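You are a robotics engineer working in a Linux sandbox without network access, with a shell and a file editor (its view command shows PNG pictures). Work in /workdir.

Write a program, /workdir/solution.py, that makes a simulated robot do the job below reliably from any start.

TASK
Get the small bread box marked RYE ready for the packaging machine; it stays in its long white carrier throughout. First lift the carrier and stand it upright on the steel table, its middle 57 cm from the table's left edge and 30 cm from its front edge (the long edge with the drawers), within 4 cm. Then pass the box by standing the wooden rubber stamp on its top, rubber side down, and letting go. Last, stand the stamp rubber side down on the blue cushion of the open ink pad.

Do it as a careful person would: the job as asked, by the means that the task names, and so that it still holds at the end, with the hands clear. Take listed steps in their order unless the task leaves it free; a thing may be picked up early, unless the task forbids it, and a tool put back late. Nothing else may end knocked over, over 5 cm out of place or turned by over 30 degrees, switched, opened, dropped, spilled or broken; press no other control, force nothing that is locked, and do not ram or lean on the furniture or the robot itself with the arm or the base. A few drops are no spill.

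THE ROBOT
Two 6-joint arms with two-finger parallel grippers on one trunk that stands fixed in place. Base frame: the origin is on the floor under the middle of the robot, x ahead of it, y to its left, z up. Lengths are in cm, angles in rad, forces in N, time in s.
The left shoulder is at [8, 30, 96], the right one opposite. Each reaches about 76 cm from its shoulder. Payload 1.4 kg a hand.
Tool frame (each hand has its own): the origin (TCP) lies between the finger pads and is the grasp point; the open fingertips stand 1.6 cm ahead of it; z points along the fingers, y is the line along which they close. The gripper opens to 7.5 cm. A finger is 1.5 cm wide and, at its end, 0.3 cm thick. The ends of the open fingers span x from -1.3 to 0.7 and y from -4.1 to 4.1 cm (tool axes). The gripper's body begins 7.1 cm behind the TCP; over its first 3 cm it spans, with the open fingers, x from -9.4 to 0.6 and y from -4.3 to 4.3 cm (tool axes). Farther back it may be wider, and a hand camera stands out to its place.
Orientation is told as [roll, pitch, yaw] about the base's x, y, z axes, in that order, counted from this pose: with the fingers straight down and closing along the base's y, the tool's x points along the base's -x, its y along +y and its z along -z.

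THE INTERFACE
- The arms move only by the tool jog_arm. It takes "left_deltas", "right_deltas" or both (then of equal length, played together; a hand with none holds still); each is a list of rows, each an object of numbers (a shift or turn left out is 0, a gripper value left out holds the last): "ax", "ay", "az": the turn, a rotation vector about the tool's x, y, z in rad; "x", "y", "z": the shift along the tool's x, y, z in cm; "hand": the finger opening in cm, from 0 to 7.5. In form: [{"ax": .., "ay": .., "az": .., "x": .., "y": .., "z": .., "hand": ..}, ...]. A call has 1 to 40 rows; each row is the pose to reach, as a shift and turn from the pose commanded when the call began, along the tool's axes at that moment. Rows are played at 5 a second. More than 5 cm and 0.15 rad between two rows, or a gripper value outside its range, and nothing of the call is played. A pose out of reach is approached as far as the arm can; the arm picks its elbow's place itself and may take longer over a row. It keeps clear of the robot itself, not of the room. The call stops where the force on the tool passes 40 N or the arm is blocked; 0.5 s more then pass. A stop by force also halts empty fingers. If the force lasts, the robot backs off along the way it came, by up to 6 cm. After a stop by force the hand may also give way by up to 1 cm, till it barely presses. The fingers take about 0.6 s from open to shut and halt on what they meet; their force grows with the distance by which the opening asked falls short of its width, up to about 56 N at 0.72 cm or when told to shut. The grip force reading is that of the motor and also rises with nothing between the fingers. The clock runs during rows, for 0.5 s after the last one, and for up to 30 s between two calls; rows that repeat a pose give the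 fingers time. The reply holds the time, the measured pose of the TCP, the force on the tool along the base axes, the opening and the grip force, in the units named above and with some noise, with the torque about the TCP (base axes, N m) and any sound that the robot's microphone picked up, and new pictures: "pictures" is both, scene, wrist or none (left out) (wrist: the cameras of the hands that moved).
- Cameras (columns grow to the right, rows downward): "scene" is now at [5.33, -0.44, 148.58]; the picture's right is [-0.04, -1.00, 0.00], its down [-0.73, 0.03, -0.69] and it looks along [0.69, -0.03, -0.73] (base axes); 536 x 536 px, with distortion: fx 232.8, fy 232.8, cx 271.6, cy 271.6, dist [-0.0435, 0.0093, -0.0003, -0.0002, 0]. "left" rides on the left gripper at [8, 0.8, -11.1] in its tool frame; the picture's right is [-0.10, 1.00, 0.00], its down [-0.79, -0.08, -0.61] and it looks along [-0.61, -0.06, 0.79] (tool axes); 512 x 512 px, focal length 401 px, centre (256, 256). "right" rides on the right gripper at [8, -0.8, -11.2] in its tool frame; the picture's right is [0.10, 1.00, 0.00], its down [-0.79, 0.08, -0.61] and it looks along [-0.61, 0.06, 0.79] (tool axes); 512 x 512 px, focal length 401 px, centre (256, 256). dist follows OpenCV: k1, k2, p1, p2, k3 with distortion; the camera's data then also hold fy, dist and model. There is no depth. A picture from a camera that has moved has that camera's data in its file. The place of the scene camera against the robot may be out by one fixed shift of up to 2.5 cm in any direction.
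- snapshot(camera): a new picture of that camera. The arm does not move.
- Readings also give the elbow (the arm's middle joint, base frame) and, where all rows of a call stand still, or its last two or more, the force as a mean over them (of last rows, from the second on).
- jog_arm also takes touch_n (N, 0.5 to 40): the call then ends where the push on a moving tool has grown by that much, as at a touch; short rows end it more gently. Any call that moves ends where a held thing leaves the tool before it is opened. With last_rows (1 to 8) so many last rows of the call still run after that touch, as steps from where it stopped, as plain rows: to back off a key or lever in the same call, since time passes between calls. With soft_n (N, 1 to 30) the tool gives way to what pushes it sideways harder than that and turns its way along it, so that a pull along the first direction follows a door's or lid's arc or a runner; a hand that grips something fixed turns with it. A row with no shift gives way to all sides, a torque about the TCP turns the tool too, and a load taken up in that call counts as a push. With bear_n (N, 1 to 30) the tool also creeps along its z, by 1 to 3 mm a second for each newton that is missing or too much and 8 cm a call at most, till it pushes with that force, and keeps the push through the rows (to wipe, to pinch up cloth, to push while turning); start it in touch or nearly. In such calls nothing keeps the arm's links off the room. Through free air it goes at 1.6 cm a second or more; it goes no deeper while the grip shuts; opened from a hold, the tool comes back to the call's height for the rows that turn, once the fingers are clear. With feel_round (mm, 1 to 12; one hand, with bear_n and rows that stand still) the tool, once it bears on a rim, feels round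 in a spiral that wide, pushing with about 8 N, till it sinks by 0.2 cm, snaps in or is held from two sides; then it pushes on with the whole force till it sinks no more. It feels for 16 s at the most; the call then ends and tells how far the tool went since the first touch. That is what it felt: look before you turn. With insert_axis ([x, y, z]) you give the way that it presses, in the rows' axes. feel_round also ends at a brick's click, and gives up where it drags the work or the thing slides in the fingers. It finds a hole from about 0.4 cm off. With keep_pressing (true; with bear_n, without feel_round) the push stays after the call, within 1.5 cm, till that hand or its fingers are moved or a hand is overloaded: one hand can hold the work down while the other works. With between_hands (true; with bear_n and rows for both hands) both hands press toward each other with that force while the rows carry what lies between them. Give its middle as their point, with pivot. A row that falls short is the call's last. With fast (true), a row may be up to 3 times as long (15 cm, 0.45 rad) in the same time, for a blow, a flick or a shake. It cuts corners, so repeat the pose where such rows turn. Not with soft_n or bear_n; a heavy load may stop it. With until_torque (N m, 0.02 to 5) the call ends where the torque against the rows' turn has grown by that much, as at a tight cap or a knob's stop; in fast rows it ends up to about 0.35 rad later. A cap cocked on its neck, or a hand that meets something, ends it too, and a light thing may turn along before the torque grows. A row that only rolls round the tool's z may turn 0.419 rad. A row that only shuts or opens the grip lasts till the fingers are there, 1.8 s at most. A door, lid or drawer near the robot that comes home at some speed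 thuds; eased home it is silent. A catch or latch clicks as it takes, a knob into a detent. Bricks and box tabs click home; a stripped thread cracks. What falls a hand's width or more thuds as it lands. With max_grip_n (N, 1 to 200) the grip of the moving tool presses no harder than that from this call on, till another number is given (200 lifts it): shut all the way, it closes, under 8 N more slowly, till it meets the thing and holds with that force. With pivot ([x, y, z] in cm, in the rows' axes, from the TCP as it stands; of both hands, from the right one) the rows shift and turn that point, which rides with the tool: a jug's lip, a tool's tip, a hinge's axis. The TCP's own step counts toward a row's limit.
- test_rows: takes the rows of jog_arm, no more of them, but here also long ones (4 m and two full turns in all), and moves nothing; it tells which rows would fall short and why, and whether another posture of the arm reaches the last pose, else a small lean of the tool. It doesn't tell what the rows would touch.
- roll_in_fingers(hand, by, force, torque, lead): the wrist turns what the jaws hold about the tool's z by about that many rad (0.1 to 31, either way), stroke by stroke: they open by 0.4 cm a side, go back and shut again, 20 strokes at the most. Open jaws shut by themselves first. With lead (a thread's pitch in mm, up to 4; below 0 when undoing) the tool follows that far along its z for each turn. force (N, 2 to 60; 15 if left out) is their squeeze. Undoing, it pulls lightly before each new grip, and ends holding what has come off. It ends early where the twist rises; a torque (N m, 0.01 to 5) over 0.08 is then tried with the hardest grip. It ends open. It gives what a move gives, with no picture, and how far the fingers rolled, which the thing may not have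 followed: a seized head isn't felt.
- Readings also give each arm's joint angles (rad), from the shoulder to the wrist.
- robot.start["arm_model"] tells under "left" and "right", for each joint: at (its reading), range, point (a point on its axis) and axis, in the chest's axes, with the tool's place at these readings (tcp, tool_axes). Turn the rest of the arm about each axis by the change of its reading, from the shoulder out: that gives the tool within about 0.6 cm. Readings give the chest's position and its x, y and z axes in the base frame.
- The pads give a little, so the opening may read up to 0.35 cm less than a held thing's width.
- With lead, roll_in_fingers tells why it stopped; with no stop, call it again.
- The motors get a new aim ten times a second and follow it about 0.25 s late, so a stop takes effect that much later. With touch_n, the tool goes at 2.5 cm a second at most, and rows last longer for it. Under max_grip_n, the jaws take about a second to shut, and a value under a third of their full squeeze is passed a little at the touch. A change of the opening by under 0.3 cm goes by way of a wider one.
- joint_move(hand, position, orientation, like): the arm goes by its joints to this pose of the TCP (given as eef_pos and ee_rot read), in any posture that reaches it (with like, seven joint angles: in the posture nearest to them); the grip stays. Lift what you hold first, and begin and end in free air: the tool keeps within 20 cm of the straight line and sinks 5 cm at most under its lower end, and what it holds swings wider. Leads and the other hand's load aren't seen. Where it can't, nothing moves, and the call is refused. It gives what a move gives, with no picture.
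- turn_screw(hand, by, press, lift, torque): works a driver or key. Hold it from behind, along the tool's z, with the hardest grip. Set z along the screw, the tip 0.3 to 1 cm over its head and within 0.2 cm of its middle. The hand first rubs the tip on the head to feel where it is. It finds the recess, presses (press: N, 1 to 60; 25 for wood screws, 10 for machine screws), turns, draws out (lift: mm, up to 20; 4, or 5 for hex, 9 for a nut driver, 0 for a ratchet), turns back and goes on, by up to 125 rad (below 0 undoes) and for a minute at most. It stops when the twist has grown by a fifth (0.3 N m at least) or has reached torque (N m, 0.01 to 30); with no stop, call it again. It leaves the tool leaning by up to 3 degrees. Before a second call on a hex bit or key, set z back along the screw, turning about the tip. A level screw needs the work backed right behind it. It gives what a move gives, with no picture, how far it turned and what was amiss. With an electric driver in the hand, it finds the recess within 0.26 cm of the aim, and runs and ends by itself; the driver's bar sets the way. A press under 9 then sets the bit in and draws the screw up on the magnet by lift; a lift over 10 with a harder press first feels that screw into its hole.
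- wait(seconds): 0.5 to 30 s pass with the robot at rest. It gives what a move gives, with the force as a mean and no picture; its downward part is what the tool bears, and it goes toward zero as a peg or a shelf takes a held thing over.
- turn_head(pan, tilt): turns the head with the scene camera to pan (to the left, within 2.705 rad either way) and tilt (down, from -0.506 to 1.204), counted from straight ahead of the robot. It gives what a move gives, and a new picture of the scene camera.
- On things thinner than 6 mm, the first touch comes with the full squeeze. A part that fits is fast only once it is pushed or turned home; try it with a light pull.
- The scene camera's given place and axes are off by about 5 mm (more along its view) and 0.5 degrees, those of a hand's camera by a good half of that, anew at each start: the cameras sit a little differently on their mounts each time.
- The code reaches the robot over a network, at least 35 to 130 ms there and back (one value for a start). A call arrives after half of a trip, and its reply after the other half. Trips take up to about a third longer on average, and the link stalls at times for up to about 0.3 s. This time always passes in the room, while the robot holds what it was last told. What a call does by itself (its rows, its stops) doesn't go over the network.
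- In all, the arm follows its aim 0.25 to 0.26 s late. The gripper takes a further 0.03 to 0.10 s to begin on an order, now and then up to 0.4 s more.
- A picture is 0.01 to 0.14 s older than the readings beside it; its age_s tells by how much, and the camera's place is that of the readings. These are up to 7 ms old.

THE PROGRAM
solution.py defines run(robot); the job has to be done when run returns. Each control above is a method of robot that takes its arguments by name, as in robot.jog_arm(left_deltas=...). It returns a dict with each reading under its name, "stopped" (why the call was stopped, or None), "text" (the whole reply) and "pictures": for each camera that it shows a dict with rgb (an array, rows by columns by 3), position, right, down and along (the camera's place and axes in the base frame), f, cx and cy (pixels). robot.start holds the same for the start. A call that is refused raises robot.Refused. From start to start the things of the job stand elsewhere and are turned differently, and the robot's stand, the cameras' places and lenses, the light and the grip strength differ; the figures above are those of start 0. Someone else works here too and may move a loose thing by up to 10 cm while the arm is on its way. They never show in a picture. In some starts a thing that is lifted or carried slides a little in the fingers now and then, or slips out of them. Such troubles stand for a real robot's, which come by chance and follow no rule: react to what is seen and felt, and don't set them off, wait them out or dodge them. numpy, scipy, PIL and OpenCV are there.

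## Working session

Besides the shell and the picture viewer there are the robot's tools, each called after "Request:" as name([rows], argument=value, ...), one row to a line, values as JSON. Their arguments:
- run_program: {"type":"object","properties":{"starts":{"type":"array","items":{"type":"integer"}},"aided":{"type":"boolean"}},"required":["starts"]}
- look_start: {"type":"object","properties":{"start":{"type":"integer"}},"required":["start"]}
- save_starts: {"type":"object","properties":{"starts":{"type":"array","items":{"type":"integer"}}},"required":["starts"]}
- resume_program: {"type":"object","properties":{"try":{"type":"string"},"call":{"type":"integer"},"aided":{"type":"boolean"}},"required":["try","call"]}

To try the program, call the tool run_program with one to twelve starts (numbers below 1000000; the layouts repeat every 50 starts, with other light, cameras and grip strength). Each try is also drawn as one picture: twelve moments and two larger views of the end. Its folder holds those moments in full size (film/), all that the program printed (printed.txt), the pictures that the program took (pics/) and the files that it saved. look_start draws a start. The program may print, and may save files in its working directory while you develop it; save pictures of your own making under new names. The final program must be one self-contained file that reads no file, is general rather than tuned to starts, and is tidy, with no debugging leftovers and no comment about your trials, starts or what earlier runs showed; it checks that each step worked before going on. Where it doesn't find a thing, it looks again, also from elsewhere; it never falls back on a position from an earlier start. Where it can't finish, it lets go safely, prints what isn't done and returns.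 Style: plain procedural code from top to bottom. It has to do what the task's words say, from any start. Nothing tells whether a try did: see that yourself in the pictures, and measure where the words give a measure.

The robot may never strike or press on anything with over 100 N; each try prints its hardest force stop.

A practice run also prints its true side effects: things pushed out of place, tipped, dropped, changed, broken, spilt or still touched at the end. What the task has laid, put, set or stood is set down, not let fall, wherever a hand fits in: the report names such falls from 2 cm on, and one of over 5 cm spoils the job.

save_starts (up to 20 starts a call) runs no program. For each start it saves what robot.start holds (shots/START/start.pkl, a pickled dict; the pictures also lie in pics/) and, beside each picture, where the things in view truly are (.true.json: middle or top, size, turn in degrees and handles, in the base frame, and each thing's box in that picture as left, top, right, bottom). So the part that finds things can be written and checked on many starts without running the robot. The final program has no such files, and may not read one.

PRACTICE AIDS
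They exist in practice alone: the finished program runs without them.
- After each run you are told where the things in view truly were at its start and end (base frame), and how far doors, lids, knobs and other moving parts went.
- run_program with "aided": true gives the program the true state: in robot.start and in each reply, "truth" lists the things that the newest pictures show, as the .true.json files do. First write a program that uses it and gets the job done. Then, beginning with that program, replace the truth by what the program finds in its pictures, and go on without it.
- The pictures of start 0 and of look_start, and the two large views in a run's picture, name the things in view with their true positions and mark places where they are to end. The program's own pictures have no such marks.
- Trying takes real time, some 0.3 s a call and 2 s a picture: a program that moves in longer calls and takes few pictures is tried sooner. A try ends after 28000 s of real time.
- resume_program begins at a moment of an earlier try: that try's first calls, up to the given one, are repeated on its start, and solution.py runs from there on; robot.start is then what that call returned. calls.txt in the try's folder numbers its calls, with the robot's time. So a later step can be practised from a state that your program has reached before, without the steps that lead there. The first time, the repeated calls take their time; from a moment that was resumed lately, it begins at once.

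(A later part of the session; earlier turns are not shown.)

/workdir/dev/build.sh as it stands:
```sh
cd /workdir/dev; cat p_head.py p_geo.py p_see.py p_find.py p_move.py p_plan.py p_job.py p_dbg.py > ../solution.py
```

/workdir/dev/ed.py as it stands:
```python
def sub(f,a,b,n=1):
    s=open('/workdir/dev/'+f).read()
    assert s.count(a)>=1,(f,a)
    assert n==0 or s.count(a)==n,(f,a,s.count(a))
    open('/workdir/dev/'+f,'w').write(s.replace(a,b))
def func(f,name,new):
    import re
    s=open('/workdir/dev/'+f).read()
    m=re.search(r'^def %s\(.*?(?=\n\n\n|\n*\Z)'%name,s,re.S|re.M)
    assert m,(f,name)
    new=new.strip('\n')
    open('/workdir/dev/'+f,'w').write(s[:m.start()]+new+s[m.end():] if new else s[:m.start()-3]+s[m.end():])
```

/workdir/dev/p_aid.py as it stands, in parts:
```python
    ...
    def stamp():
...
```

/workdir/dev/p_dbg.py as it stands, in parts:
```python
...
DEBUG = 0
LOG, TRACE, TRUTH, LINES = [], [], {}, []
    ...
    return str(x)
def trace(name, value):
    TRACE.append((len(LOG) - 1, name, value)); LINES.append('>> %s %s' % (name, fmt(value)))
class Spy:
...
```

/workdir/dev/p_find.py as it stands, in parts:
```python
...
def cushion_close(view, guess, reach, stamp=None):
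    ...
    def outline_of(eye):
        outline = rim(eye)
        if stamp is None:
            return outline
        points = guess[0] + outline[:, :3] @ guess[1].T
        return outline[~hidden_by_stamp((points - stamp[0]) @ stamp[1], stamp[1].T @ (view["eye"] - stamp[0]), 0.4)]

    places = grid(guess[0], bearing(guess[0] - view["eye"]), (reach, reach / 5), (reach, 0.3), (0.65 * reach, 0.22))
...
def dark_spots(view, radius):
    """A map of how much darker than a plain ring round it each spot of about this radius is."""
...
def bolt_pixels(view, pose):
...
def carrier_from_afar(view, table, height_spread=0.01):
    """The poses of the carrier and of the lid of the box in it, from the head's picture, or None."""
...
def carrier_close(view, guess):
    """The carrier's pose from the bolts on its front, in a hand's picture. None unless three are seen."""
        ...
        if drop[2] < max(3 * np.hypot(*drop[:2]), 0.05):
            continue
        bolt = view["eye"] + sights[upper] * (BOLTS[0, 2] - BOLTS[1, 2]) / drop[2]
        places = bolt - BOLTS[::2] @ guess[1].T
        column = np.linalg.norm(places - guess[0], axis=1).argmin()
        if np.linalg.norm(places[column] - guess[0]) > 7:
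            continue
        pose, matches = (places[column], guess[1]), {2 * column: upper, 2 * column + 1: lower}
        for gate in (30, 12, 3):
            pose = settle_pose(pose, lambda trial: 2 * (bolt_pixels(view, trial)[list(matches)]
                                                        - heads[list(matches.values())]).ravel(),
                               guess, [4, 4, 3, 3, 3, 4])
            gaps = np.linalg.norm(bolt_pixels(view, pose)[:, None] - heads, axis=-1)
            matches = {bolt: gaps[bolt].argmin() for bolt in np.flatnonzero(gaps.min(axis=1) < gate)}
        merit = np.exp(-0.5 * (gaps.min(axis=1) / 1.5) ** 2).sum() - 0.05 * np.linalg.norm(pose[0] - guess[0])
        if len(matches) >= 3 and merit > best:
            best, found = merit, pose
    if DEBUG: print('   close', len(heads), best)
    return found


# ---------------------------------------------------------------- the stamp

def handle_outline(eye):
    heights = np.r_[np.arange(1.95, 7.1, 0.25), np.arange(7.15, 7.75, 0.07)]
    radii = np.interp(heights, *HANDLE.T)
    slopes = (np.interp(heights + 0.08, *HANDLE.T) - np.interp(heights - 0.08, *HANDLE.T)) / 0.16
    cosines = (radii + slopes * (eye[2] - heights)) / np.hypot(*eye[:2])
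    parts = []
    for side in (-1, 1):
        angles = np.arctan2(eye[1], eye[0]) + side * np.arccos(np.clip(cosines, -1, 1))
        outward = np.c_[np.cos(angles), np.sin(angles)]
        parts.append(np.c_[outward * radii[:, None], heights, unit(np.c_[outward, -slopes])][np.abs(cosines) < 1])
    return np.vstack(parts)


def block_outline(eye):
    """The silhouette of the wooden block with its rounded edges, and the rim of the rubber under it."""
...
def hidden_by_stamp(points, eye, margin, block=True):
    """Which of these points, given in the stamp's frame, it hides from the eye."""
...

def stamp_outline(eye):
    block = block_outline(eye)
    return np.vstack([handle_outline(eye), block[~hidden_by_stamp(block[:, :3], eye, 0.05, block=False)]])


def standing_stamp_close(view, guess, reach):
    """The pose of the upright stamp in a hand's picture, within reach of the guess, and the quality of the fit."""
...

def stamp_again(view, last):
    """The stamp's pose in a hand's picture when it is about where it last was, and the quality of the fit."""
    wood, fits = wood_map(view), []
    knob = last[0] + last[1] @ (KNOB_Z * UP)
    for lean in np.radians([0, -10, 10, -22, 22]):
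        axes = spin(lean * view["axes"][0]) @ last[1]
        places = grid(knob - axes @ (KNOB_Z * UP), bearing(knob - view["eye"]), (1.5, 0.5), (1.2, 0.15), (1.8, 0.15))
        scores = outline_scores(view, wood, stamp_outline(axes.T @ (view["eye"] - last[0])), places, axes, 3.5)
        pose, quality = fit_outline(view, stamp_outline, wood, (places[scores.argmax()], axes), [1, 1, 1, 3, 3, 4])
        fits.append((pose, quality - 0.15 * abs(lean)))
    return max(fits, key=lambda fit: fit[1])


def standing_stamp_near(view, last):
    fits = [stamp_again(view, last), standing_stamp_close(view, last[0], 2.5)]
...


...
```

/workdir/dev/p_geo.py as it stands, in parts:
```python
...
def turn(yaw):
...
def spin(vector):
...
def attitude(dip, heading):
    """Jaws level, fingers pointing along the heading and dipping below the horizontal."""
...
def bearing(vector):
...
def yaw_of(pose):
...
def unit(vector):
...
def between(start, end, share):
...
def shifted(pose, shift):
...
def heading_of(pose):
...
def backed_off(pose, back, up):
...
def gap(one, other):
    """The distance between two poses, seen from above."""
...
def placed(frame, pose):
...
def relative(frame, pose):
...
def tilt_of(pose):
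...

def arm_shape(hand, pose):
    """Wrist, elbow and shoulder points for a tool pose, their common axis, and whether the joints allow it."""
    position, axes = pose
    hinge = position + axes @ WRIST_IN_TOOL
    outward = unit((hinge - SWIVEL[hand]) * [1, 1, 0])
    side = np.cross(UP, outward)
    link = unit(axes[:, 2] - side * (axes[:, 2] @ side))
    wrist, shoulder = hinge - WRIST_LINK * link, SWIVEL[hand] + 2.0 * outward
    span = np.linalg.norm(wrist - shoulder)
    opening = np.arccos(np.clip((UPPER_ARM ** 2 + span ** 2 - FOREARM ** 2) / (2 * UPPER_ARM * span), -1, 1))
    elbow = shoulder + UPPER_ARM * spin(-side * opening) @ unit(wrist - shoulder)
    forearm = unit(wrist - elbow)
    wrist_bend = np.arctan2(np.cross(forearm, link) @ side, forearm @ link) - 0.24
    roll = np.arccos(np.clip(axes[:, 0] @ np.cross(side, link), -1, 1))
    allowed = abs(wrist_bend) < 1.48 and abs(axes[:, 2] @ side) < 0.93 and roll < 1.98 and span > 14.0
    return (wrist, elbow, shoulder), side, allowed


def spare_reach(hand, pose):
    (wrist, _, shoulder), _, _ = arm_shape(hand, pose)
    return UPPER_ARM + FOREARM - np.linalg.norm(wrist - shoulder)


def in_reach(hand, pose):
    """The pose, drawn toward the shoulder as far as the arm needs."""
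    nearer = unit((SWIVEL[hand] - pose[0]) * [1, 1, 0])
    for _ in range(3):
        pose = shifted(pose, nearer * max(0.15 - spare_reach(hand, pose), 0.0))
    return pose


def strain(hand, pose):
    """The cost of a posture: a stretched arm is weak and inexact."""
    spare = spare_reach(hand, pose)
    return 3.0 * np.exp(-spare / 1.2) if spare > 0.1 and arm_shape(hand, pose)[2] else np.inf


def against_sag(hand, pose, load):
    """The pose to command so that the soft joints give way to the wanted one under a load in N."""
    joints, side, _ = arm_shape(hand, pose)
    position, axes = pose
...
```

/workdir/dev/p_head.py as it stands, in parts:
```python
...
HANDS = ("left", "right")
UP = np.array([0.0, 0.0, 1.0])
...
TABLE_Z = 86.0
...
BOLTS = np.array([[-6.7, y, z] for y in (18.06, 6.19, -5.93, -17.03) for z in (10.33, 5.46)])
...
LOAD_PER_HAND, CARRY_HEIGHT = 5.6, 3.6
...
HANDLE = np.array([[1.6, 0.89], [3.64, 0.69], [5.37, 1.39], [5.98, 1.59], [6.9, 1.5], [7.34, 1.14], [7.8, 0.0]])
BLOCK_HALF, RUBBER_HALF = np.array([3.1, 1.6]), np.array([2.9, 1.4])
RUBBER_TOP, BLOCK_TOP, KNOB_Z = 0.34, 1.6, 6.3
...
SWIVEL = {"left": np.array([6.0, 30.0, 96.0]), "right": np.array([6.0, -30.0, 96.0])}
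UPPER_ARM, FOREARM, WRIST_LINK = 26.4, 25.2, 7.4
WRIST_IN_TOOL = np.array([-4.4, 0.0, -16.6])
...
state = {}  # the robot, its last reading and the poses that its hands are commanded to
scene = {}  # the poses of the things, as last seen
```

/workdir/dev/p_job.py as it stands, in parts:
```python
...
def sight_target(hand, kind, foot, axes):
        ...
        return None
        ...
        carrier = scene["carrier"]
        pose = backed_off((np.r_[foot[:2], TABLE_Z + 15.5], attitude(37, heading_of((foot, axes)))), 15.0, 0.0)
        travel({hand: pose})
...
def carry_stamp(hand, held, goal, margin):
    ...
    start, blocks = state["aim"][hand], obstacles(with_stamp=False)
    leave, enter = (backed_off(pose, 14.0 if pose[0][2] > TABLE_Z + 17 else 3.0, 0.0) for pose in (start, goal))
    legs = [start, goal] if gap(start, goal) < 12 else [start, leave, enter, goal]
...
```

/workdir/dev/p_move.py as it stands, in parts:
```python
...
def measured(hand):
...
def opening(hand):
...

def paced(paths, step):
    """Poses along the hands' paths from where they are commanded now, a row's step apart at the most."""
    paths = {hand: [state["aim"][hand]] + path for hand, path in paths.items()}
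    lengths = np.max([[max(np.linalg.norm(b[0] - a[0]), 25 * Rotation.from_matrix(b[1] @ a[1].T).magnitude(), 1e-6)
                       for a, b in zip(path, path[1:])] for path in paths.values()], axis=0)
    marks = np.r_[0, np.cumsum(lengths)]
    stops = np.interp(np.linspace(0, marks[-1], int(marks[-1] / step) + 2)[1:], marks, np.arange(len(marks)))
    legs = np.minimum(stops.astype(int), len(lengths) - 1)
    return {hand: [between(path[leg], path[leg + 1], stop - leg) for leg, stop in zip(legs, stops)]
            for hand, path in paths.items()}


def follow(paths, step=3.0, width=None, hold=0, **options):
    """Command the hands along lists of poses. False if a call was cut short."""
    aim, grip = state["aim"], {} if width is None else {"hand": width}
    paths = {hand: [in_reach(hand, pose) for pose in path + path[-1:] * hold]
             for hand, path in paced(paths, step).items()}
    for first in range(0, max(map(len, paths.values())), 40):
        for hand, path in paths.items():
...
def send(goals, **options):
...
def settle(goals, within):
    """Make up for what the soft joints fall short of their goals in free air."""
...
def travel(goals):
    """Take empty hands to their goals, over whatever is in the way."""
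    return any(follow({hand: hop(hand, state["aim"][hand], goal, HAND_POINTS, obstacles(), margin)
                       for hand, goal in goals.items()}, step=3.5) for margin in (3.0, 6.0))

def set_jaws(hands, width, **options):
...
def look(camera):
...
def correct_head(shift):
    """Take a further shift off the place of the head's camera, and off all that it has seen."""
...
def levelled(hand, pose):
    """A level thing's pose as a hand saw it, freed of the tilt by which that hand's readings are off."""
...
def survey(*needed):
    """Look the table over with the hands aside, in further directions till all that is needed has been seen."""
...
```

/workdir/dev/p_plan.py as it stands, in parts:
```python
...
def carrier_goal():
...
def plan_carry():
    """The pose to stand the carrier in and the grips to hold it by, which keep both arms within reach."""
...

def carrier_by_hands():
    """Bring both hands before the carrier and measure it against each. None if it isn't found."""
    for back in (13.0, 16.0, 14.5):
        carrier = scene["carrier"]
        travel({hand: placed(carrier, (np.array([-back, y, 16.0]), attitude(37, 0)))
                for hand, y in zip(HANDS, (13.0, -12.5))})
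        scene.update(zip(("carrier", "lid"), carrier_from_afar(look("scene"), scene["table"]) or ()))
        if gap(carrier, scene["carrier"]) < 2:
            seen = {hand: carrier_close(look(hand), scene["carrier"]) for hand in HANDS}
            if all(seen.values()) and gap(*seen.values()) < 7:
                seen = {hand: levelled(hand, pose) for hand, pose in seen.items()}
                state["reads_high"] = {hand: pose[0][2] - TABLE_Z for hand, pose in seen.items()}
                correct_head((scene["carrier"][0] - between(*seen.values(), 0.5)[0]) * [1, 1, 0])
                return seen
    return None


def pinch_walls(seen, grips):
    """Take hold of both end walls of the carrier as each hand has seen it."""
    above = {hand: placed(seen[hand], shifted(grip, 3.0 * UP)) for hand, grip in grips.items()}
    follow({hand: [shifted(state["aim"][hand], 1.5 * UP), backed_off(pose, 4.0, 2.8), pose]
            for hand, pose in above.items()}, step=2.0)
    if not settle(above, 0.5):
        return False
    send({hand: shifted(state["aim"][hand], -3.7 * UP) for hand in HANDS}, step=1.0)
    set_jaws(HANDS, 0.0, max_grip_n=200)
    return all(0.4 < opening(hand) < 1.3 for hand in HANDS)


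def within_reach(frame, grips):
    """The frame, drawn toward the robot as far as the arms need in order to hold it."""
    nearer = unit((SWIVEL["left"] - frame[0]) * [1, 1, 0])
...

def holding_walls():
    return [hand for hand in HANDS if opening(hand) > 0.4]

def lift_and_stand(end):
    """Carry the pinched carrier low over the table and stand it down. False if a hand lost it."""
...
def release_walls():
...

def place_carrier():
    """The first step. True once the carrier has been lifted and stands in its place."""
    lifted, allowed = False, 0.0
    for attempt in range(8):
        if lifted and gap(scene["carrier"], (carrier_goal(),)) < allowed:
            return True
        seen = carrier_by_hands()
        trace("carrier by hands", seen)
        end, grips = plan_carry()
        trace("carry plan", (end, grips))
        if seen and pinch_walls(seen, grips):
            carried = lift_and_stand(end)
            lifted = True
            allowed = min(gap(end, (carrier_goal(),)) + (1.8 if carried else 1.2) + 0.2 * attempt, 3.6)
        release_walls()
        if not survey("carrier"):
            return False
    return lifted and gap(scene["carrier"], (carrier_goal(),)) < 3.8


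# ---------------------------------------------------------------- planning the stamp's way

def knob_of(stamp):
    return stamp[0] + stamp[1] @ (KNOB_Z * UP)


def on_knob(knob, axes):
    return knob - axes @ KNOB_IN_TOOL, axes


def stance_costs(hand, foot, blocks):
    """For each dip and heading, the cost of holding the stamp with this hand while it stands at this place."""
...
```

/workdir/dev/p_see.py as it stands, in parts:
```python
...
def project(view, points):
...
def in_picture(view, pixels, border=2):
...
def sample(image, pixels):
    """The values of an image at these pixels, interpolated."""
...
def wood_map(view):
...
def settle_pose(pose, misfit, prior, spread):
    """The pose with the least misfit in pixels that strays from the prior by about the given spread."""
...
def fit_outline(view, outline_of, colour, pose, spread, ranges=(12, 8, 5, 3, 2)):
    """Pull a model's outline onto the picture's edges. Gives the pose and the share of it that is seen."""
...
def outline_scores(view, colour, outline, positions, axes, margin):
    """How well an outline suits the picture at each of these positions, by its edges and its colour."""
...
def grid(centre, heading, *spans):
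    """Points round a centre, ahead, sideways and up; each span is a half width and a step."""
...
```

```bash
cd /workdir/dev; python3 - <<'E'
from ed import *
func('p_geo.py','arm_shape','''
def arm_shape(hand, pose):
    """Wrist, elbow and shoulder points for a tool pose, their common axis, and the wrist's bend and roll in rad."""
    position, axes = pose
    hinge = position + axes @ WRIST_IN_TOOL
    outward = unit((hinge - SWIVEL[hand]) * [1, 1, 0])
    side = np.cross(UP, outward)
    link = unit(axes[:, 2] - side * (axes[:, 2] @ side))
    wrist, shoulder = hinge - WRIST_LINK * link, SWIVEL[hand] + 2.0 * outward
    span = np.linalg.norm(wrist - shoulder)
    rise = np.arccos(np.clip((UPPER_ARM ** 2 + span ** 2 - FOREARM ** 2) / (2 * UPPER_ARM * span), -1, 1))
    elbow = shoulder + UPPER_ARM * spin(-side * rise) @ unit(wrist - shoulder)
    forearm = unit(wrist - elbow)
    bend = np.arctan2(np.cross(forearm, link) @ side, forearm @ link) - 0.24
    return (wrist, elbow, shoulder), side, bend, np.arccos(np.clip(axes[:, 0] @ np.cross(side, link), -1, 1))
''')
func('p_geo.py','spare_reach','''
def spare_reach(hand, pose):
    wrist, _, shoulder = arm_shape(hand, pose)[0]
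    return UPPER_ARM + FOREARM - np.linalg.norm(wrist - shoulder)
''')
func('p_geo.py','in_reach','''
def in_reach(hand, pose):
    """The pose, drawn toward the shoulder and pitched as far as the arm needs."""
    nearer = unit((SWIVEL[hand] - pose[0]) * [1, 1, 0])
    for _ in range(6):
        _, side, bend, _ = arm_shape(hand, pose)
        short, overbent = max(0.15 - spare_reach(hand, pose), 0.0), bend - np.clip(bend, -1.5, 1.5)
        if short + abs(overbent) < 0.002:
            break
        pose = pose[0] + nearer * short, spin(-side * 0.7 * overbent) @ pose[1]
    return pose
''')
func('p_geo.py','strain','''
def strain(hand, pose):
    """The cost of a posture: a stretched arm is weak and inexact."""
    _, side, bend, roll = arm_shape(hand, pose)
    spare = spare_reach(hand, pose)
    allowed = 0.1 < spare < 37.0 and abs(bend) < 1.48 and roll < 1.98 and abs(pose[1][:, 2] @ side) < 0.93
    return 3.0 * np.exp(-spare / 1.2) if allowed else np.inf
''')
sub('p_geo.py','joints, side, _ = arm_shape(hand, pose)','joints, side, _, _ = arm_shape(hand, pose)')

func('p_move.py','paced','''
def paced(paths, step):
    """Poses for the rows along the hands' paths from where they are commanded now, easing in and out."""
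    fine, lengths = {}, []
    for hand, path in paths.items():
        path, shares = [state["aim"][hand]] + path, np.linspace(0, 1, 2 + 12 // len(path))[1:]
        path = fine[hand] = path[:1] + [in_reach(hand, between(*ends, share))
                                        for ends in zip(path, path[1:]) for share in shares]
        elbow = 8.0 * np.sqrt([max(spare_reach(hand, pose), 0.0) for pose in path])
        lengths += [np.abs(np.diff(elbow)) + 1e-6, [np.linalg.norm(b[0] - a[0]) for a, b in zip(path, path[1:])],
                    [32 * Rotation.from_matrix(b[1] @ a[1].T).magnitude() for a, b in zip(path, path[1:])]]
    marks = np.r_[0, np.cumsum(np.max(lengths, axis=0))]
    speeds = np.r_[0.5, np.ones(int(marks[-1] / step)), 0.6, 0.25] if marks[-1] > 0.1 else np.ones(1)
    stops = np.interp(marks[-1] * np.cumsum(speeds) / speeds.sum(), marks, np.arange(len(marks)))
    legs = np.minimum(stops.astype(int), len(marks) - 2)
    return {hand: [between(path[leg], path[leg + 1], stop - leg) for leg, stop in zip(legs, stops)]
            for hand, path in fine.items()}
''')
sub('p_move.py','''    paths = {hand: [in_reach(hand, pose) for pose in path + path[-1:] * hold]
             for hand, path in paced(paths, step).items()}
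''','''    paths = {hand: path + path[-1:] * hold for hand, path in paced(paths, step).items()}
''')
sub('p_move.py','step=3.5) for margin','step=4.0) for margin')

sub('p_find.py','''        for gate in (30, 12, 3):
            pose = settle_pose(pose, lambda trial: 2 * (bolt_pixels(view, trial)[list(matches)]
                                                        - heads[list(matches.values())]).ravel(),
                               guess, [4, 4, 3, 3, 3, 4])
''','''        for weight, gate in ((0.3, 50), (0.15, 20), (0.5, 8), (2.0, 3)):
            pose = settle_pose(pose, lambda trial: weight * (bolt_pixels(view, trial)[list(matches)]
                                                             - heads[list(matches.values())]).ravel(),
                               guess, [4, 4, 3, 4, 4, 4])
''')
sub('p_find.py','''# ---------------------------------------------------------------- the stamp
''','''def bolt_level(view, expected):
    """How high over the camera a bolt is that lies about at the expected point or lower. None if it isn't seen."""
    sight = expected - view["eye"]
    points = grid(expected - 1.6 * UP, bearing(sight), (0, 1), (1.2, 0.05), (2.9, 0.05))
    pixels = project(view, points)
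    merits = sample(dark_spots(view, 0.42 * view["focal"][0] / (sight @ view["axes"][2])), pixels)
    merits *= in_picture(view, pixels)
    if DEBUG: print('   bolt', merits.max())
    if merits.max() < 0.25:
        return None
    tops = points[merits > 0.6 * merits.max(), 2]
    return tops[tops > tops.max() - 1.0].mean() - view["eye"][2]


# ---------------------------------------------------------------- the stamp
''')

func('p_plan.py','carrier_by_hands','''
def carrier_by_hands():
    """Bring both hands before the carrier and measure it against each. None if it isn't found."""
    for back, height in ((14.0, 15.0), (17.0, 15.5), (15.0, 17.0)):
        carrier = scene["carrier"]
        travel({hand: placed(carrier, (np.array([-back, y, height]), attitude(43, 0)))
                for hand, y in zip(HANDS, (13.0, -12.5))})
        scene.update(zip(("carrier", "lid"), carrier_from_afar(look("scene"), scene["table"]) or ()))
        if gap(carrier, scene["carrier"]) < 2:
            seen = {hand: carrier_close(look(hand), scene["carrier"]) for hand in HANDS}
            if all(seen.values()) and gap(*seen.values()) < 7:
                seen = {hand: (levelled(hand, pose)[0], pose[1]) for hand, pose in seen.items()}
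                state["reads_high"] = {hand: pose[0][2] - TABLE_Z for hand, pose in seen.items()}
                correct_head((scene["carrier"][0] - between(*seen.values(), 0.5)[0]) * [1, 1, 0])
                return seen
    return None
''')
func('p_plan.py','pinch_walls','''
def pinch_walls(seen, grips):
    """Take hold of both end walls of the carrier as each hand has seen it."""
    above = {}
    for hand, grip in grips.items():
        level = seen[hand][0], turn(yaw_of(seen[hand]))
        above[hand] = placed(level, shifted(grip, 3.0 * UP))[0], between(level, seen[hand], 0.8)[1] @ grip[1]
    if not (follow({hand: [backed_off((pose[0], state["aim"][hand][1]), 12.0, 3.5), backed_off(pose, 4.0, 2.8), pose]
                    for hand, pose in above.items()}, step=2.5) and settle(above, 0.5)):
        return False
    send({hand: shifted(state["aim"][hand], -3.7 * UP) for hand in HANDS}, step=1.0)
    set_jaws(HANDS, 0.0, max_grip_n=200)
    return all(0.4 < opening(hand) < 1.3 for hand in HANDS)
''')
func('p_plan.py','holding_walls','''
def wall_level(hand, grip):
    """How high the nearest bolt lies in the hand's picture, in cm: it sinks as the wall slides in the fingers."""
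    if opening(hand) < 0.4:
        return None
    view, tool = look(hand), measured(hand)
    view.update(eye=placed(grip, relative(tool, (view["eye"], tool[1])))[0], axes=view["axes"] @ tool[1] @ grip[1].T)
    return bolt_level(view, BOLTS[0 if hand == "left" else 6])
''')
func('p_plan.py','lift_and_stand','''
def lift_and_stand(end, grips):
    """Carry the pinched carrier low over the table and stand it down. False if it slid in a hand on the way."""
    start = scene["carrier"]
    held = {hand: relative(start, measured(hand)) for hand in HANDS}
    levels = {hand: wall_level(hand, grips[hand]) for hand in HANDS}
    legs = int(gap(start, end) / 4.5) + 1
    way = [shifted(between(start, end, leg / legs), CARRY_HEIGHT * UP) for leg in range(legs + 1)]
    trim, slid = dict.fromkeys(HANDS, 0.0), dict.fromkeys(HANDS, 0.0)
    for frame in [shifted(start, 2.0 * UP)] + way + [shifted(end, 1.8 * UP)]:
        frame = within_reach(frame, held)
        goals = {hand: shifted(placed(frame, held[hand]), slid[hand] * UP) for hand in HANDS}
        send({hand: shifted(against_sag(hand, goal, LOAD_PER_HAND), trim[hand] * UP) for hand, goal in goals.items()},
             step=1.8)
        for hand, goal in goals.items():
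            trim[hand] = np.clip(trim[hand] + 0.4 * (goal[0][2] - measured(hand)[0][2]), -1.5, 2.0)
            level = wall_level(hand, grips[hand])
            if opening(hand) < 0.4 or levels[hand] is not None:
                slid[hand] = CARRY_HEIGHT if level is None else max(levels[hand] - level, 0.0)
        trace("carry", (levels, slid))
        if max(slid.values()) > 1.2:
            break
    scene["carrier"] = np.r_[frame[0][:2], TABLE_Z], frame[1]
    for _ in range(2):
        floors = {hand: TABLE_Z + held[hand][0][2] + slid[hand] for hand in HANDS if opening(hand) > 0.4}
        if any(measured(hand)[0][2] > floor + 0.5 for hand, floor in floors.items()):
            send({hand: (np.r_[measured(hand)[0][:2], floor - 0.5], measured(hand)[1])
                  for hand, floor in floors.items()}, step=0.8)
    return max(slid.values()) <= 1.2
''')
func('p_plan.py','place_carrier','''
def place_carrier():
    """The first step. True once the carrier has been lifted and stands in its place."""
    lifted = False
    for attempt in range(10):
        seen = carrier_by_hands()
        trace("carrier by hands", seen)
        end, grips = plan_carry()
        trace("carry plan", (end, grips))
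        carried = False
        if seen:
            if pinch_walls(seen, grips):
                lifted, carried = True, lift_and_stand(end, grips)
            release_walls()
        if not survey("carrier"):
            return False
        allowed = min(max(gap(end, (carrier_goal(),)) + 0.8, 2.4) + 0.15 * attempt, 3.7)
        if lifted and (carried or attempt > 4) and gap(scene["carrier"], (carrier_goal(),)) < allowed:
            return True
    return False
''')
sub('p_job.py','''TABLE_Z + 15.5], attitude(37, heading_of((foot, axes)))), 15.0, 0.0)''','''TABLE_Z + 15.0], attitude(43, heading_of((foot, axes)))), 15.0, 0.0)''')
sub('p_job.py','''(backed_off(pose, 14.0 if pose[0][2] > TABLE_Z + 17 else 3.0, 0.0) for pose in (start, goal))''','''(backed_off(pose, 13.0 * (pose[0][2] > TABLE_Z + 15), 0.0) for pose in (start, goal))''')
sub('p_dbg.py',"def trace(name, value):\n    TRACE.append((len(LOG) - 1, name, value));","def trace(name, value):\n    TRACE.append((len(LOG) - 1, name, pickle.loads(pickle.dumps(value))));")
E
python3 t_close.py ../runs/011_* | cut -c1-150; bash build.sh
```

```text
/011_start12 7 left 19 <50.73 2.22 84.44 y-1 t0> [  0.   95.5   0.    0.  139.8 223.5 287.9 336.1] [49.5, 0.7, 92.9]
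/011_start13 7 left 14 None [] [50.4, -25.1, 92.9]
/011_start13 8 right 15 <50.54 -24.52 85.69 y1 t0> [4.193e+02 4.596e+02 2.221e+02 2.396e+02 1.000e-01 1.000e-01 0.000e+00
 1.034e+02] [50.4, -25.1, 92.9]
s/011_start7 7 left 14 <42.93 -16.67 86.64 y-0 t0> [1.000e-01 1.111e+02 1.100e+00 2.000e-01 2.322e+02 2.465e+02 4.358e+02
 4.560e+02] [44.4, -15.1, 92.9]
s/011_start7 8 right 16 None [] [44.4, -15.1, 92.9]
s/011_start7 53 right 19 <66.23 -15.64 84.12 y1 t0> [1.366e+02 1.693e+02 1.000e-01 1.000e-01 0.000e+00 9.450e+01 1.971e+02
 2.548e+02] [65.9, -15.8, 92.9]
s/011_start8 7 left 13 <49.62 -5.03 85.24 y-1 t0> [0.000e+00 9.900e+01 1.000e-01 1.000e-01 1.616e+02 2.278e+02 3.301e+02
 3.723e+02] [49.5, -5.4, 92.9]
s/011_start8 8 right 18 <49.67 -5.10 85.27 y1 t0> [449.5 452.7 232.7 234.3   0.    0.    0.  101.5] [49.5, -5.4, 92.9]
s/011_start8 27 right 17 <66.42 -13.81 85.16 y2 t0> [1.381e+02 1.403e+02 1.000e-01 1.000e-01 0.000e+00 9.770e+01 1.711e+02
 2.660e+02] [65.9, -14.6, 92.9]
29
```

```bash
cd /workdir/dev; python3 - <<'E'
from ed import *
# ---- perception
func('p_find.py','hidden_by_stamp','''
def behind_block(points, eye, margin):
    """Which of these points, given in the stamp's frame, its block hides from the eye."""
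    sight = points[:, None] + unit(eye - points)[:, None] * np.arange(0.2, 14.0, 0.2)[:, None]
    return (np.abs(sight - UP * BLOCK_TOP / 2) < np.r_[BLOCK_HALF, BLOCK_TOP / 2] + margin).all(axis=2).any(axis=1)


def behind_handle(points, eye, margin):
    sight = points[:, None] + unit(eye - points)[:, None] * np.arange(0.2, 14.0, 0.2)[:, None]
    radii = np.interp(sight[..., 2], *HANDLE.T, left=-9.0, right=-9.0)
    return (np.hypot(sight[..., 0], sight[..., 1]) < radii + margin).any(axis=1)
''')
func('p_find.py','stamp_outline','''
def stamp_outline(eye):
    handle, block = handle_outline(eye), block_outline(eye)
    return np.vstack([handle[~behind_block(handle[:, :3], eye, 0.0)], block[~behind_handle(block[:, :3], eye, 0.05)]])
''')
sub('p_find.py','''        points = guess[0] + outline[:, :3] @ guess[1].T
        return outline[~hidden_by_stamp((points - stamp[0]) @ stamp[1], stamp[1].T @ (view["eye"] - stamp[0]), 0.4)]
''','''        points, eye = ((guess[0] + part @ guess[1].T - stamp[0]) @ stamp[1] for part in (outline[:, :3], eye))
        return outline[~(behind_block(points, eye, 0.4) | behind_handle(points, eye, 0.4))]
''')
func('p_find.py','stamp_again','''
def stamp_about(view, guess, reach, twists, spread):
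    """The stamp's pose in a hand's picture, and the quality of the fit.

    It is sought within reach of the guess, turned about its knob by each of these rotation vectors.
    """
    wood, knob, starts = wood_map(view), knob_of(guess), []
    step = 0.1 + reach / 22
    nearby = knob + grid(np.zeros(3), 0, (reach, step), (reach, step), (min(reach, 3.0), 4 * step)) @ view["axes"]
    for twist in twists:
        axes = spin(twist) @ guess[1]
        feet = nearby - axes @ (KNOB_Z * UP)
        outline = stamp_outline(axes.T @ (view["eye"] - knob) + KNOB_Z * UP)[::2]
        scores = outline_scores(view, wood, outline, feet, axes, 4)
        starts.append((scores.max(), (feet[scores.argmax()], axes), np.linalg.norm(twist)))
    starts.sort(key=lambda start: -start[0])
    fits = [(fit_outline(view, stamp_outline, wood, pose, spread), twist) for _, pose, twist in starts[:4]]
    return max(fits, key=lambda fit: fit[0][1] - 0.15 * min(fit[1], 0.4))[0]


def stamp_again(view, last):
    """The stamp's pose when it is about where it last was but may lean more, and the quality of the fit."""
    leans = np.radians([0, -10, 10, -22, 22])[:, None] * view["axes"][0]
    return stamp_about(view, last, 1.7, leans, [1, 1, 1, 3, 3, 4])
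''')
func('p_find.py','standing_stamp_near','''
def stamp_close(view, guess, reach):
    """The pose of the standing or lying stamp within reach of the guess, and the quality of the fit."""
    if lying(guess):
        span = 180 if reach > 5.5 else 6 * reach
        return stamp_about(view, guess, reach, np.radians(np.arange(-span, span + 1, 9))[:, None] * UP, [2, 2, 2, 6, 6, 8])
    fits = [stamp_again(view, guess), standing_stamp_close(view, guess[0], reach)]
    return max(fits, key=lambda fit: fit[1] - 0.01 * max(tilt_of(fit[0]) - 8, 0))
''')
func('p_plan.py','knob_of','')
sub('p_find.py','def handle_outline(eye):','''def knob_of(stamp):
    return stamp[0] + stamp[1] @ (KNOB_Z * UP)


def lying(stamp):
    return tilt_of(stamp) > 45


def handle_outline(eye):''')
s=open('p_plan.py').read()
if 'planning the stamp' not in s: print('HEADER LOST')
import re
print(s[s.index('def place_carrier'):][900:1400])
E
```

```text
  return knob - axes @ KNOB_IN_TOOL, axes


def stance_costs(hand, foot, blocks):
    """For each dip and heading, the cost of holding the stamp with this hand while it stands at this place."""
    costs = np.full((len(DIPS), len(HEADINGS)), np.inf)
    for (row, dip), (column, heading) in itertools.product(enumerate(DIPS), enumerate(HEADINGS)):
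        askew = heading - bearing(foot - SWIVEL[hand])
        if abs(askew) > 48:
            continue
        pose = on_knob(foot + KNOB_Z * UP, attit
```

```bash
cd /workdir/dev; wc -l p_*.py; cat build.sh; cat p_head.py p_geo.py
```

```text
  138 p_aid.py
   49 p_dbg.py
  355 p_find.py
  121 p_geo.py
   55 p_head.py
  213 p_job.py
  191 p_move.py
  224 p_plan.py
  147 p_see.py
 1493 total
cd /workdir/dev; cat p_head.py p_geo.py p_see.py p_find.py p_move.py p_plan.py p_job.py p_dbg.py > ../solution.py
"""Move the bread carrier to its place, pass the RYE box with the stamp, put the stamp on the ink pad.

Lengths are in cm. Headings, dips and yaws are in degrees. A pose is a pair (position, rotation matrix).
The head camera finds things roughly; a hand's camera then measures them against that hand.
"""
import itertools

import cv2
import numpy as np
from scipy.optimize import least_squares
from scipy.spatial.transform import Rotation

HANDS = ("left", "right")
UP = np.array([0.0, 0.0, 1.0])

# The workplace
TABLE_Z = 86.0
GOAL_FROM_FRONT, GOAL_FROM_LEFT = 30.0, 57.0
BOX_TOP, BOX_HALF, RING_RADIUS = 11.5, 6.0, 3.1
CUSHION_TOP, CUSHION_HALF = 1.4, np.array([4.8, 2.9])
PAD_HALF = np.array([5.5, 10.8])  # with the open lid, on whichever side it lies

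# The carrier in its own frame: origin on the table under its middle, x to its back, y to its left
END_WALL_Y = {"left": 19.0, "right": -18.65}
FRONT_WALL_BACK, FRONT_WALL_TOP, RIGHT_WALL_TOP = -5.9, 11.85, 13.8
CARRIER_HALF = np.array([7.3, 19.35])
BOLTS = np.array([[-6.7, y, z] for y in (18.06, 6.19, -5.93, -17.03) for z in (10.33, 5.46)])
LID_IN_CARRIER = np.array([0.5, 0.1, 11.5])
LOAD_PER_HAND, CARRY_HEIGHT = 5.6, 3.6

# The stamp in its own frame: origin in the middle of the rubber, x along the block
HANDLE = np.array([[1.6, 0.89], [3.64, 0.69], [5.37, 1.39], [5.98, 1.59], [6.9, 1.5], [7.34, 1.14], [7.8, 0.0]])
BLOCK_HALF, RUBBER_HALF = np.array([3.1, 1.6]), np.array([2.9, 1.4])
RUBBER_TOP, BLOCK_TOP, KNOB_Z = 0.34, 1.6, 6.3
STANDING = np.zeros(3), np.eye(3)
ON_ITS_SIDE = np.array([-3.0, 0.0, 1.6]), np.array([[0.0, 0.0, 1.0], [1.0, 0.0, 0.0], [0.0, 1.0, 0.0]])
ON_ITS_END = np.array([-2.4, 0.0, 3.4]), Rotation.from_euler("y", 107, degrees=True).as_matrix()
RESTS = ((STANDING, 180), (ON_ITS_SIDE, 360), (ON_ITS_END, 360))

# The arms
SWIVEL = {"left": np.array([6.0, 30.0, 96.0]), "right": np.array([6.0, -30.0, 96.0])}
UPPER_ARM, FOREARM, WRIST_LINK = 26.4, 25.2, 7.4
WRIST_IN_TOOL = np.array([-4.4, 0.0, -16.6])
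STIFFNESS = (1000.0, 8000.0, 8000.0)  # wrist, elbow, shoulder in N cm per rad
OPEN = 7.5
KNOB_IN_TOOL = np.array([-0.3, 0.0, -0.6])
HAND_POINTS = np.array([[x, y * side, z] for side in (-1, 1) for x, y, z in (
    (0.7, 4.1, 1.6), (-1.3, 4.1, 1.6), (0.7, 5.2, -3.0), (0.7, 6.3, -6.0), (0.7, 6.3, -9.5), (0.7, 2.0, -7.5),
    (-9.4, 4.3, -7.1), (-9.4, 4.3, -11.0), (4.5, 1.5, -12.0), (9.3, 2.3, -10.0), (9.0, 2.3, -13.0), (-1.0, 3.5, -17.0))])
DIPS, HEADINGS = (4, 9, 14, 18, 22, 26, 30, 35, 42), np.arange(-70, 91, 10)
GOOD_FIT = 0.5
HEAD_VIEWS = ((0.08, 0.87), (0.3, 0.95), (-0.15, 0.8), (0.1, 1.1))

state = {}  # the robot, its last reading and the poses that its hands are commanded to
scene = {}  # the poses of the things, as last seen


# ---------------------------------------------------------------- geometry

def turn(yaw):
    return Rotation.from_euler("z", yaw, degrees=True).as_matrix()


def spin(vector):
    return Rotation.from_rotvec(vector).as_matrix()


def from_readings(angles):
    return Rotation.from_euler("xyz", angles).as_matrix() @ np.diag([-1.0, 1.0, -1.0])


def attitude(dip, heading):
    """Jaws level, fingers pointing along the heading and dipping below the horizontal."""
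    return from_readings(np.radians([0.0, dip - 90.0, heading]))


def bearing(vector):
    return float(np.degrees(np.arctan2(vector[1], vector[0])))


def yaw_of(pose):
    return bearing(pose[1][:, 0])


def wrap(angle, period=180.0):
    return (angle + period / 2) % period - period / 2


def unit(vector):
    return vector / np.linalg.norm(vector, axis=-1, keepdims=True)


def between(start, end, share):
    twist = Rotation.from_matrix(end[1] @ start[1].T).as_rotvec()
    return start[0] + (end[0] - start[0]) * share, spin(twist * share) @ start[1]


def shifted(pose, shift):
    return pose[0] + np.asarray(shift, float), pose[1]


def heading_of(pose):
    return bearing(np.cross(pose[1][:, 1], UP))


def backed_off(pose, back, up):
    return shifted(pose, turn(heading_of(pose)) @ [-back, 0.0, up])


def gap(one, other):
    """The distance between two poses, seen from above."""
    return float(np.linalg.norm(one[0][:2] - other[0][:2]))


def placed(frame, pose):
    return frame[0] + frame[1] @ pose[0], frame[1] @ pose[1]


def relative(frame, pose):
    return frame[1].T @ (pose[0] - frame[0]), frame[1].T @ pose[1]


def tilt_of(pose):
    return float(np.degrees(np.arccos(np.clip(pose[1][2, 2], -1, 1))))


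def arm_shape(hand, pose):
    """Wrist, elbow and shoulder points for a tool pose, their common axis, and the wrist's bend and roll in rad."""
    position, axes = pose
    hinge = position + axes @ WRIST_IN_TOOL
    outward = unit((hinge - SWIVEL[hand]) * [1, 1, 0])
    side = np.cross(UP, outward)
    link = unit(axes[:, 2] - side * (axes[:, 2] @ side))
    wrist, shoulder = hinge - WRIST_LINK * link, SWIVEL[hand] + 2.0 * outward
    span = np.linalg.norm(wrist - shoulder)
    rise = np.arccos(np.clip((UPPER_ARM ** 2 + span ** 2 - FOREARM ** 2) / (2 * UPPER_ARM * span), -1, 1))
    elbow = shoulder + UPPER_ARM * spin(-side * rise) @ unit(wrist - shoulder)
    forearm = unit(wrist - elbow)
    bend = np.arctan2(np.cross(forearm, link) @ side, forearm @ link) - 0.24
    return (wrist, elbow, shoulder), side, bend, np.arccos(np.clip(axes[:, 0] @ np.cross(side, link), -1, 1))


def spare_reach(hand, pose):
    wrist, _, shoulder = arm_shape(hand, pose)[0]
    return UPPER_ARM + FOREARM - np.linalg.norm(wrist - shoulder)


def in_reach(hand, pose):
    """The pose, drawn toward the shoulder and pitched as far as the arm needs."""
    nearer = unit((SWIVEL[hand] - pose[0]) * [1, 1, 0])
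    for _ in range(6):
        _, side, bend, _ = arm_shape(hand, pose)
        short, overbent = max(0.15 - spare_reach(hand, pose), 0.0), bend - np.clip(bend, -1.5, 1.5)
        if short + abs(overbent) < 0.002:
            break
        pose = pose[0] + nearer * short, spin(-side * 0.7 * overbent) @ pose[1]
    return pose


def strain(hand, pose):
    """The cost of a posture: a stretched arm is weak and inexact."""
    _, side, bend, roll = arm_shape(hand, pose)
    spare = spare_reach(hand, pose)
    allowed = 0.1 < spare < 37.0 and abs(bend) < 1.48 and roll < 1.98 and abs(pose[1][:, 2] @ side) < 0.93
    return 3.0 * np.exp(-spare / 1.2) if allowed else np.inf


def against_sag(hand, pose, load):
    """The pose to command so that the soft joints give way to the wanted one under a load in N."""
    joints, side, _, _ = arm_shape(hand, pose)
    position, axes = pose
    for joint, stiffness in zip(joints, STIFFNESS):
        lever = np.cross(side, UP) @ (pose[0] - joint) + 2.0
        lift = spin(-side * load * lever / stiffness)
        position, axes = joint + lift @ (position - joint), lift @ axes
    return position, axes
```

```bash
cd /workdir/dev; cat p_see.py
```

```text
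# ---------------------------------------------------------------- pictures

def prepared(shot):
    """A picture with its camera, its colours in a white-balanced log scale, and a map of its edges."""
    colour = np.log(cv2.GaussianBlur(shot["rgb"].astype(np.float32), (0, 0), 0.8) + 12.0)
    lightness = colour.mean(axis=2)
    chroma = colour - lightness[..., None]
    plain = (lightness > np.median(lightness)) & (colour.max(axis=2) < np.log(255.0))
    chroma -= np.median(chroma[plain], axis=0)
    warmth = chroma[..., 0] - chroma[..., 2]
    redness = chroma[..., 0] + chroma[..., 2] - 2 * chroma[..., 1]
    tones = np.dstack([lightness, 1.5 * warmth, redness])
    dx, dy = (cv2.Sobel(tones, cv2.CV_32F, *order, scale=1 / 8) for order in ((1, 0), (0, 1)))
    energy = (dx ** 2 + dy ** 2).sum(axis=2, keepdims=True)
    edges = np.dstack([(dx ** 2 - dy ** 2).sum(axis=2), 2 * (dx * dy).sum(axis=2)]) / (energy + 0.02 ** 2)
    return {"eye": np.array(shot["position"], float), "axes": np.array([shot["right"], shot["down"], shot["along"]]),
            "focal": np.array([shot["f"], shot.get("fy", shot["f"])]), "centre": np.array([shot["cx"], shot["cy"]]),
            "lens": np.array(shot.get("dist", np.zeros(5)), float), "tones": tones, "edges": edges,
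            "lightness": lightness, "warmth": warmth, "redness": redness}


def project(view, points):
    local = (points - view["eye"]) @ view["axes"].T
    x, y = np.moveaxis(local[..., :2] / np.maximum(local[..., 2:], 1.0), -1, 0)
    k1, k2, p1, p2, k3 = view["lens"]
    r2 = np.minimum(x * x + y * y, 4.0)
    gain = 1 + r2 * (k1 + r2 * (k2 + r2 * k3))
    bent = np.stack([x * gain + 2 * p1 * x * y + p2 * (r2 + 2 * x * x),
                     y * gain + 2 * p2 * x * y + p1 * (r2 + 2 * y * y)], axis=-1)
    return bent * view["focal"] + view["centre"]


def sight_lines(view, pixels):
    flat = ((pixels - view["centre"]) / view["focal"]).reshape(-1, 1, 2)
    flat = cv2.undistortPoints(flat, np.eye(3), view["lens"]).reshape(-1, 2)
    return np.c_[flat, np.ones(len(flat))] @ view["axes"]


def in_picture(view, pixels, border=2):
    return np.all((pixels > border) & (pixels < np.array(view["lightness"].shape[::-1]) - 1 - border), axis=-1)


def sample(image, pixels):
    """The values of an image at these pixels, interpolated."""
    flat = pixels.reshape(-1, 2).astype(np.float32)
    padded = np.resize(flat, (len(flat) // 1024 + 1, 1024, 2))
    values = cv2.remap(image.astype(np.float32), padded, None, cv2.INTER_LINEAR, borderMode=cv2.BORDER_REPLICATE)
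    return values.reshape(-1, *image.shape[2:])[:len(flat)].reshape(pixels.shape[:-1] + image.shape[2:])


def ramp(values, low, high):
    return np.clip((values - low) / (high - low), 0.0, 1.0)


def wood_map(view):
    return ramp(view["warmth"], 0.12, 0.4) * ramp(-view["redness"], -0.55, -0.35)


# ---------------------------------------------------------------- fitting models to pictures

def nudged(pose, change):
    return pose[0] + change[:3], spin(change[3:]) @ pose[1]


def settle_pose(pose, misfit, prior, spread):
    """The pose with the least misfit in pixels that strays from the prior by about the given spread."""
    def errors(change):
        trial = nudged(pose, change)
        strayed = np.r_[trial[0] - prior[0], Rotation.from_matrix(trial[1] @ prior[1].T).as_rotvec(degrees=True)]
        pixels = misfit(trial)
        return np.r_[np.sign(pixels) * np.sqrt(np.log1p(pixels ** 2)), strayed / spread]
    return nudged(pose, least_squares(errors, np.zeros(6), x_scale=[1, 1, 1, 0.1, 0.1, 0.1], max_nfev=12).x)


def edge_points(start, end, inside, eye, spacing=0.3):
    """Points along a straight edge, each with the direction that leads off it, away from the inside."""
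    count = max(int(np.linalg.norm(end - start) / spacing), 2)
    points = start + (end - start) * ((np.arange(count) + 0.5) / count)[:, None]
    across = unit(np.cross(end - start, points - eye))
    return np.hstack([points, across * np.sign(across[0] @ (start - inside))])


def outline_pixels(view, pose, outline):
    """Where the points of an outline lie in the picture, and their outward directions there."""
    points = pose[0][..., None, :] + outline[:, :3] @ pose[1].T
    pixels = project(view, points)
    return pixels, unit(project(view, points + 0.01 * outline[:, 3:] @ pose[1].T) - pixels + 1e-9)


def edge_support(edges, pixels, normals):
    """From -1 to 1: how well the picture's edges at these pixels lie across the normals."""
    along = sample(edges, pixels)
    return along[..., 0] * (normals[..., 0] ** 2 - normals[..., 1] ** 2) + 2 * along[..., 1] * normals.prod(axis=-1)


def fit_outline(view, outline_of, colour, pose, spread, ranges=(12, 8, 5, 3, 2)):
    """Pull a model's outline onto the picture's edges. Gives the pose and the share of it that is seen."""
    prior = pose
    for search in ranges:
        outline = outline_of(pose[1].T @ (view["eye"] - pose[0]))
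        pixels, normals = outline_pixels(view, pose, outline)
        shown = in_picture(view, pixels)
        if shown.sum() < 0.4 * len(outline):
            return pose, 0.0
        outline, pixels, normals = outline[shown], pixels[shown], normals[shown]
        steps = np.arange(-search, search + 0.1, 0.5)
        across = pixels[:, None] + steps[:, None] * normals[:, None]
        inner, outer = across - normals[:, None], across + normals[:, None]
        contrast = np.linalg.norm(sample(view["tones"], inner) - sample(view["tones"], outer), axis=-1)
        leaving = sample(colour, inner - normals[:, None]) - sample(colour, outer + normals[:, None])
        support = edge_support(view["edges"], across, normals[:, None])
        merit = np.sqrt(contrast) * np.maximum(support, 0) * (1.5 + leaving) * np.exp(-0.5 * (steps / search) ** 2)
        best = np.arange(len(across)), merit.argmax(axis=1)
        found = support[best] > 0.3
        targets = across[best]

        def misfit(trial):
            return ((project(view, trial[0] + outline[:, :3] @ trial[1].T) - targets) * normals).sum(axis=1)[found]

        pose = settle_pose(pose, lambda trial: misfit(trial) / max(search / 4, 1.0), prior, spread)
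    return pose, float((np.exp(-0.5 * (misfit(pose) / 1.2) ** 2) * support[best][found]).sum() / len(outline))


def outline_scores(view, colour, outline, positions, axes, margin):
    """How well an outline suits the picture at each of these positions, by its edges and its colour."""
    pixels, normals = outline_pixels(view, (positions, axes), outline)
    edges = cv2.GaussianBlur(view["edges"], (0, 0), margin / 2)
    inside, outside = sample(colour, pixels - margin * normals), sample(colour, pixels + margin * normals)
    merit = edge_support(edges, pixels, normals) + 0.6 * inside - 0.3 * outside
    return (merit * in_picture(view, pixels)).mean(axis=-1)


def best_apart(positions, scores, count, distance):
    """Indices of the best scores, no two of them at nearby positions."""
    scores, chosen = scores.copy(), []
    while len(chosen) < count and np.isfinite(scores.max()):
        chosen.append(int(scores.argmax()))
        scores[np.linalg.norm(positions - positions[chosen[-1]], axis=-1) < distance] = -np.inf
    return chosen


def grid(centre, heading, *spans):
    """Points round a centre, ahead, sideways and up; each span is a half width and a step."""
    offsets = np.stack(np.meshgrid(*(np.arange(-half, half + 1e-6, step) for half, step in spans)), axis=-1)
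    return centre + offsets.reshape(-1, 3) @ turn(heading).T
```

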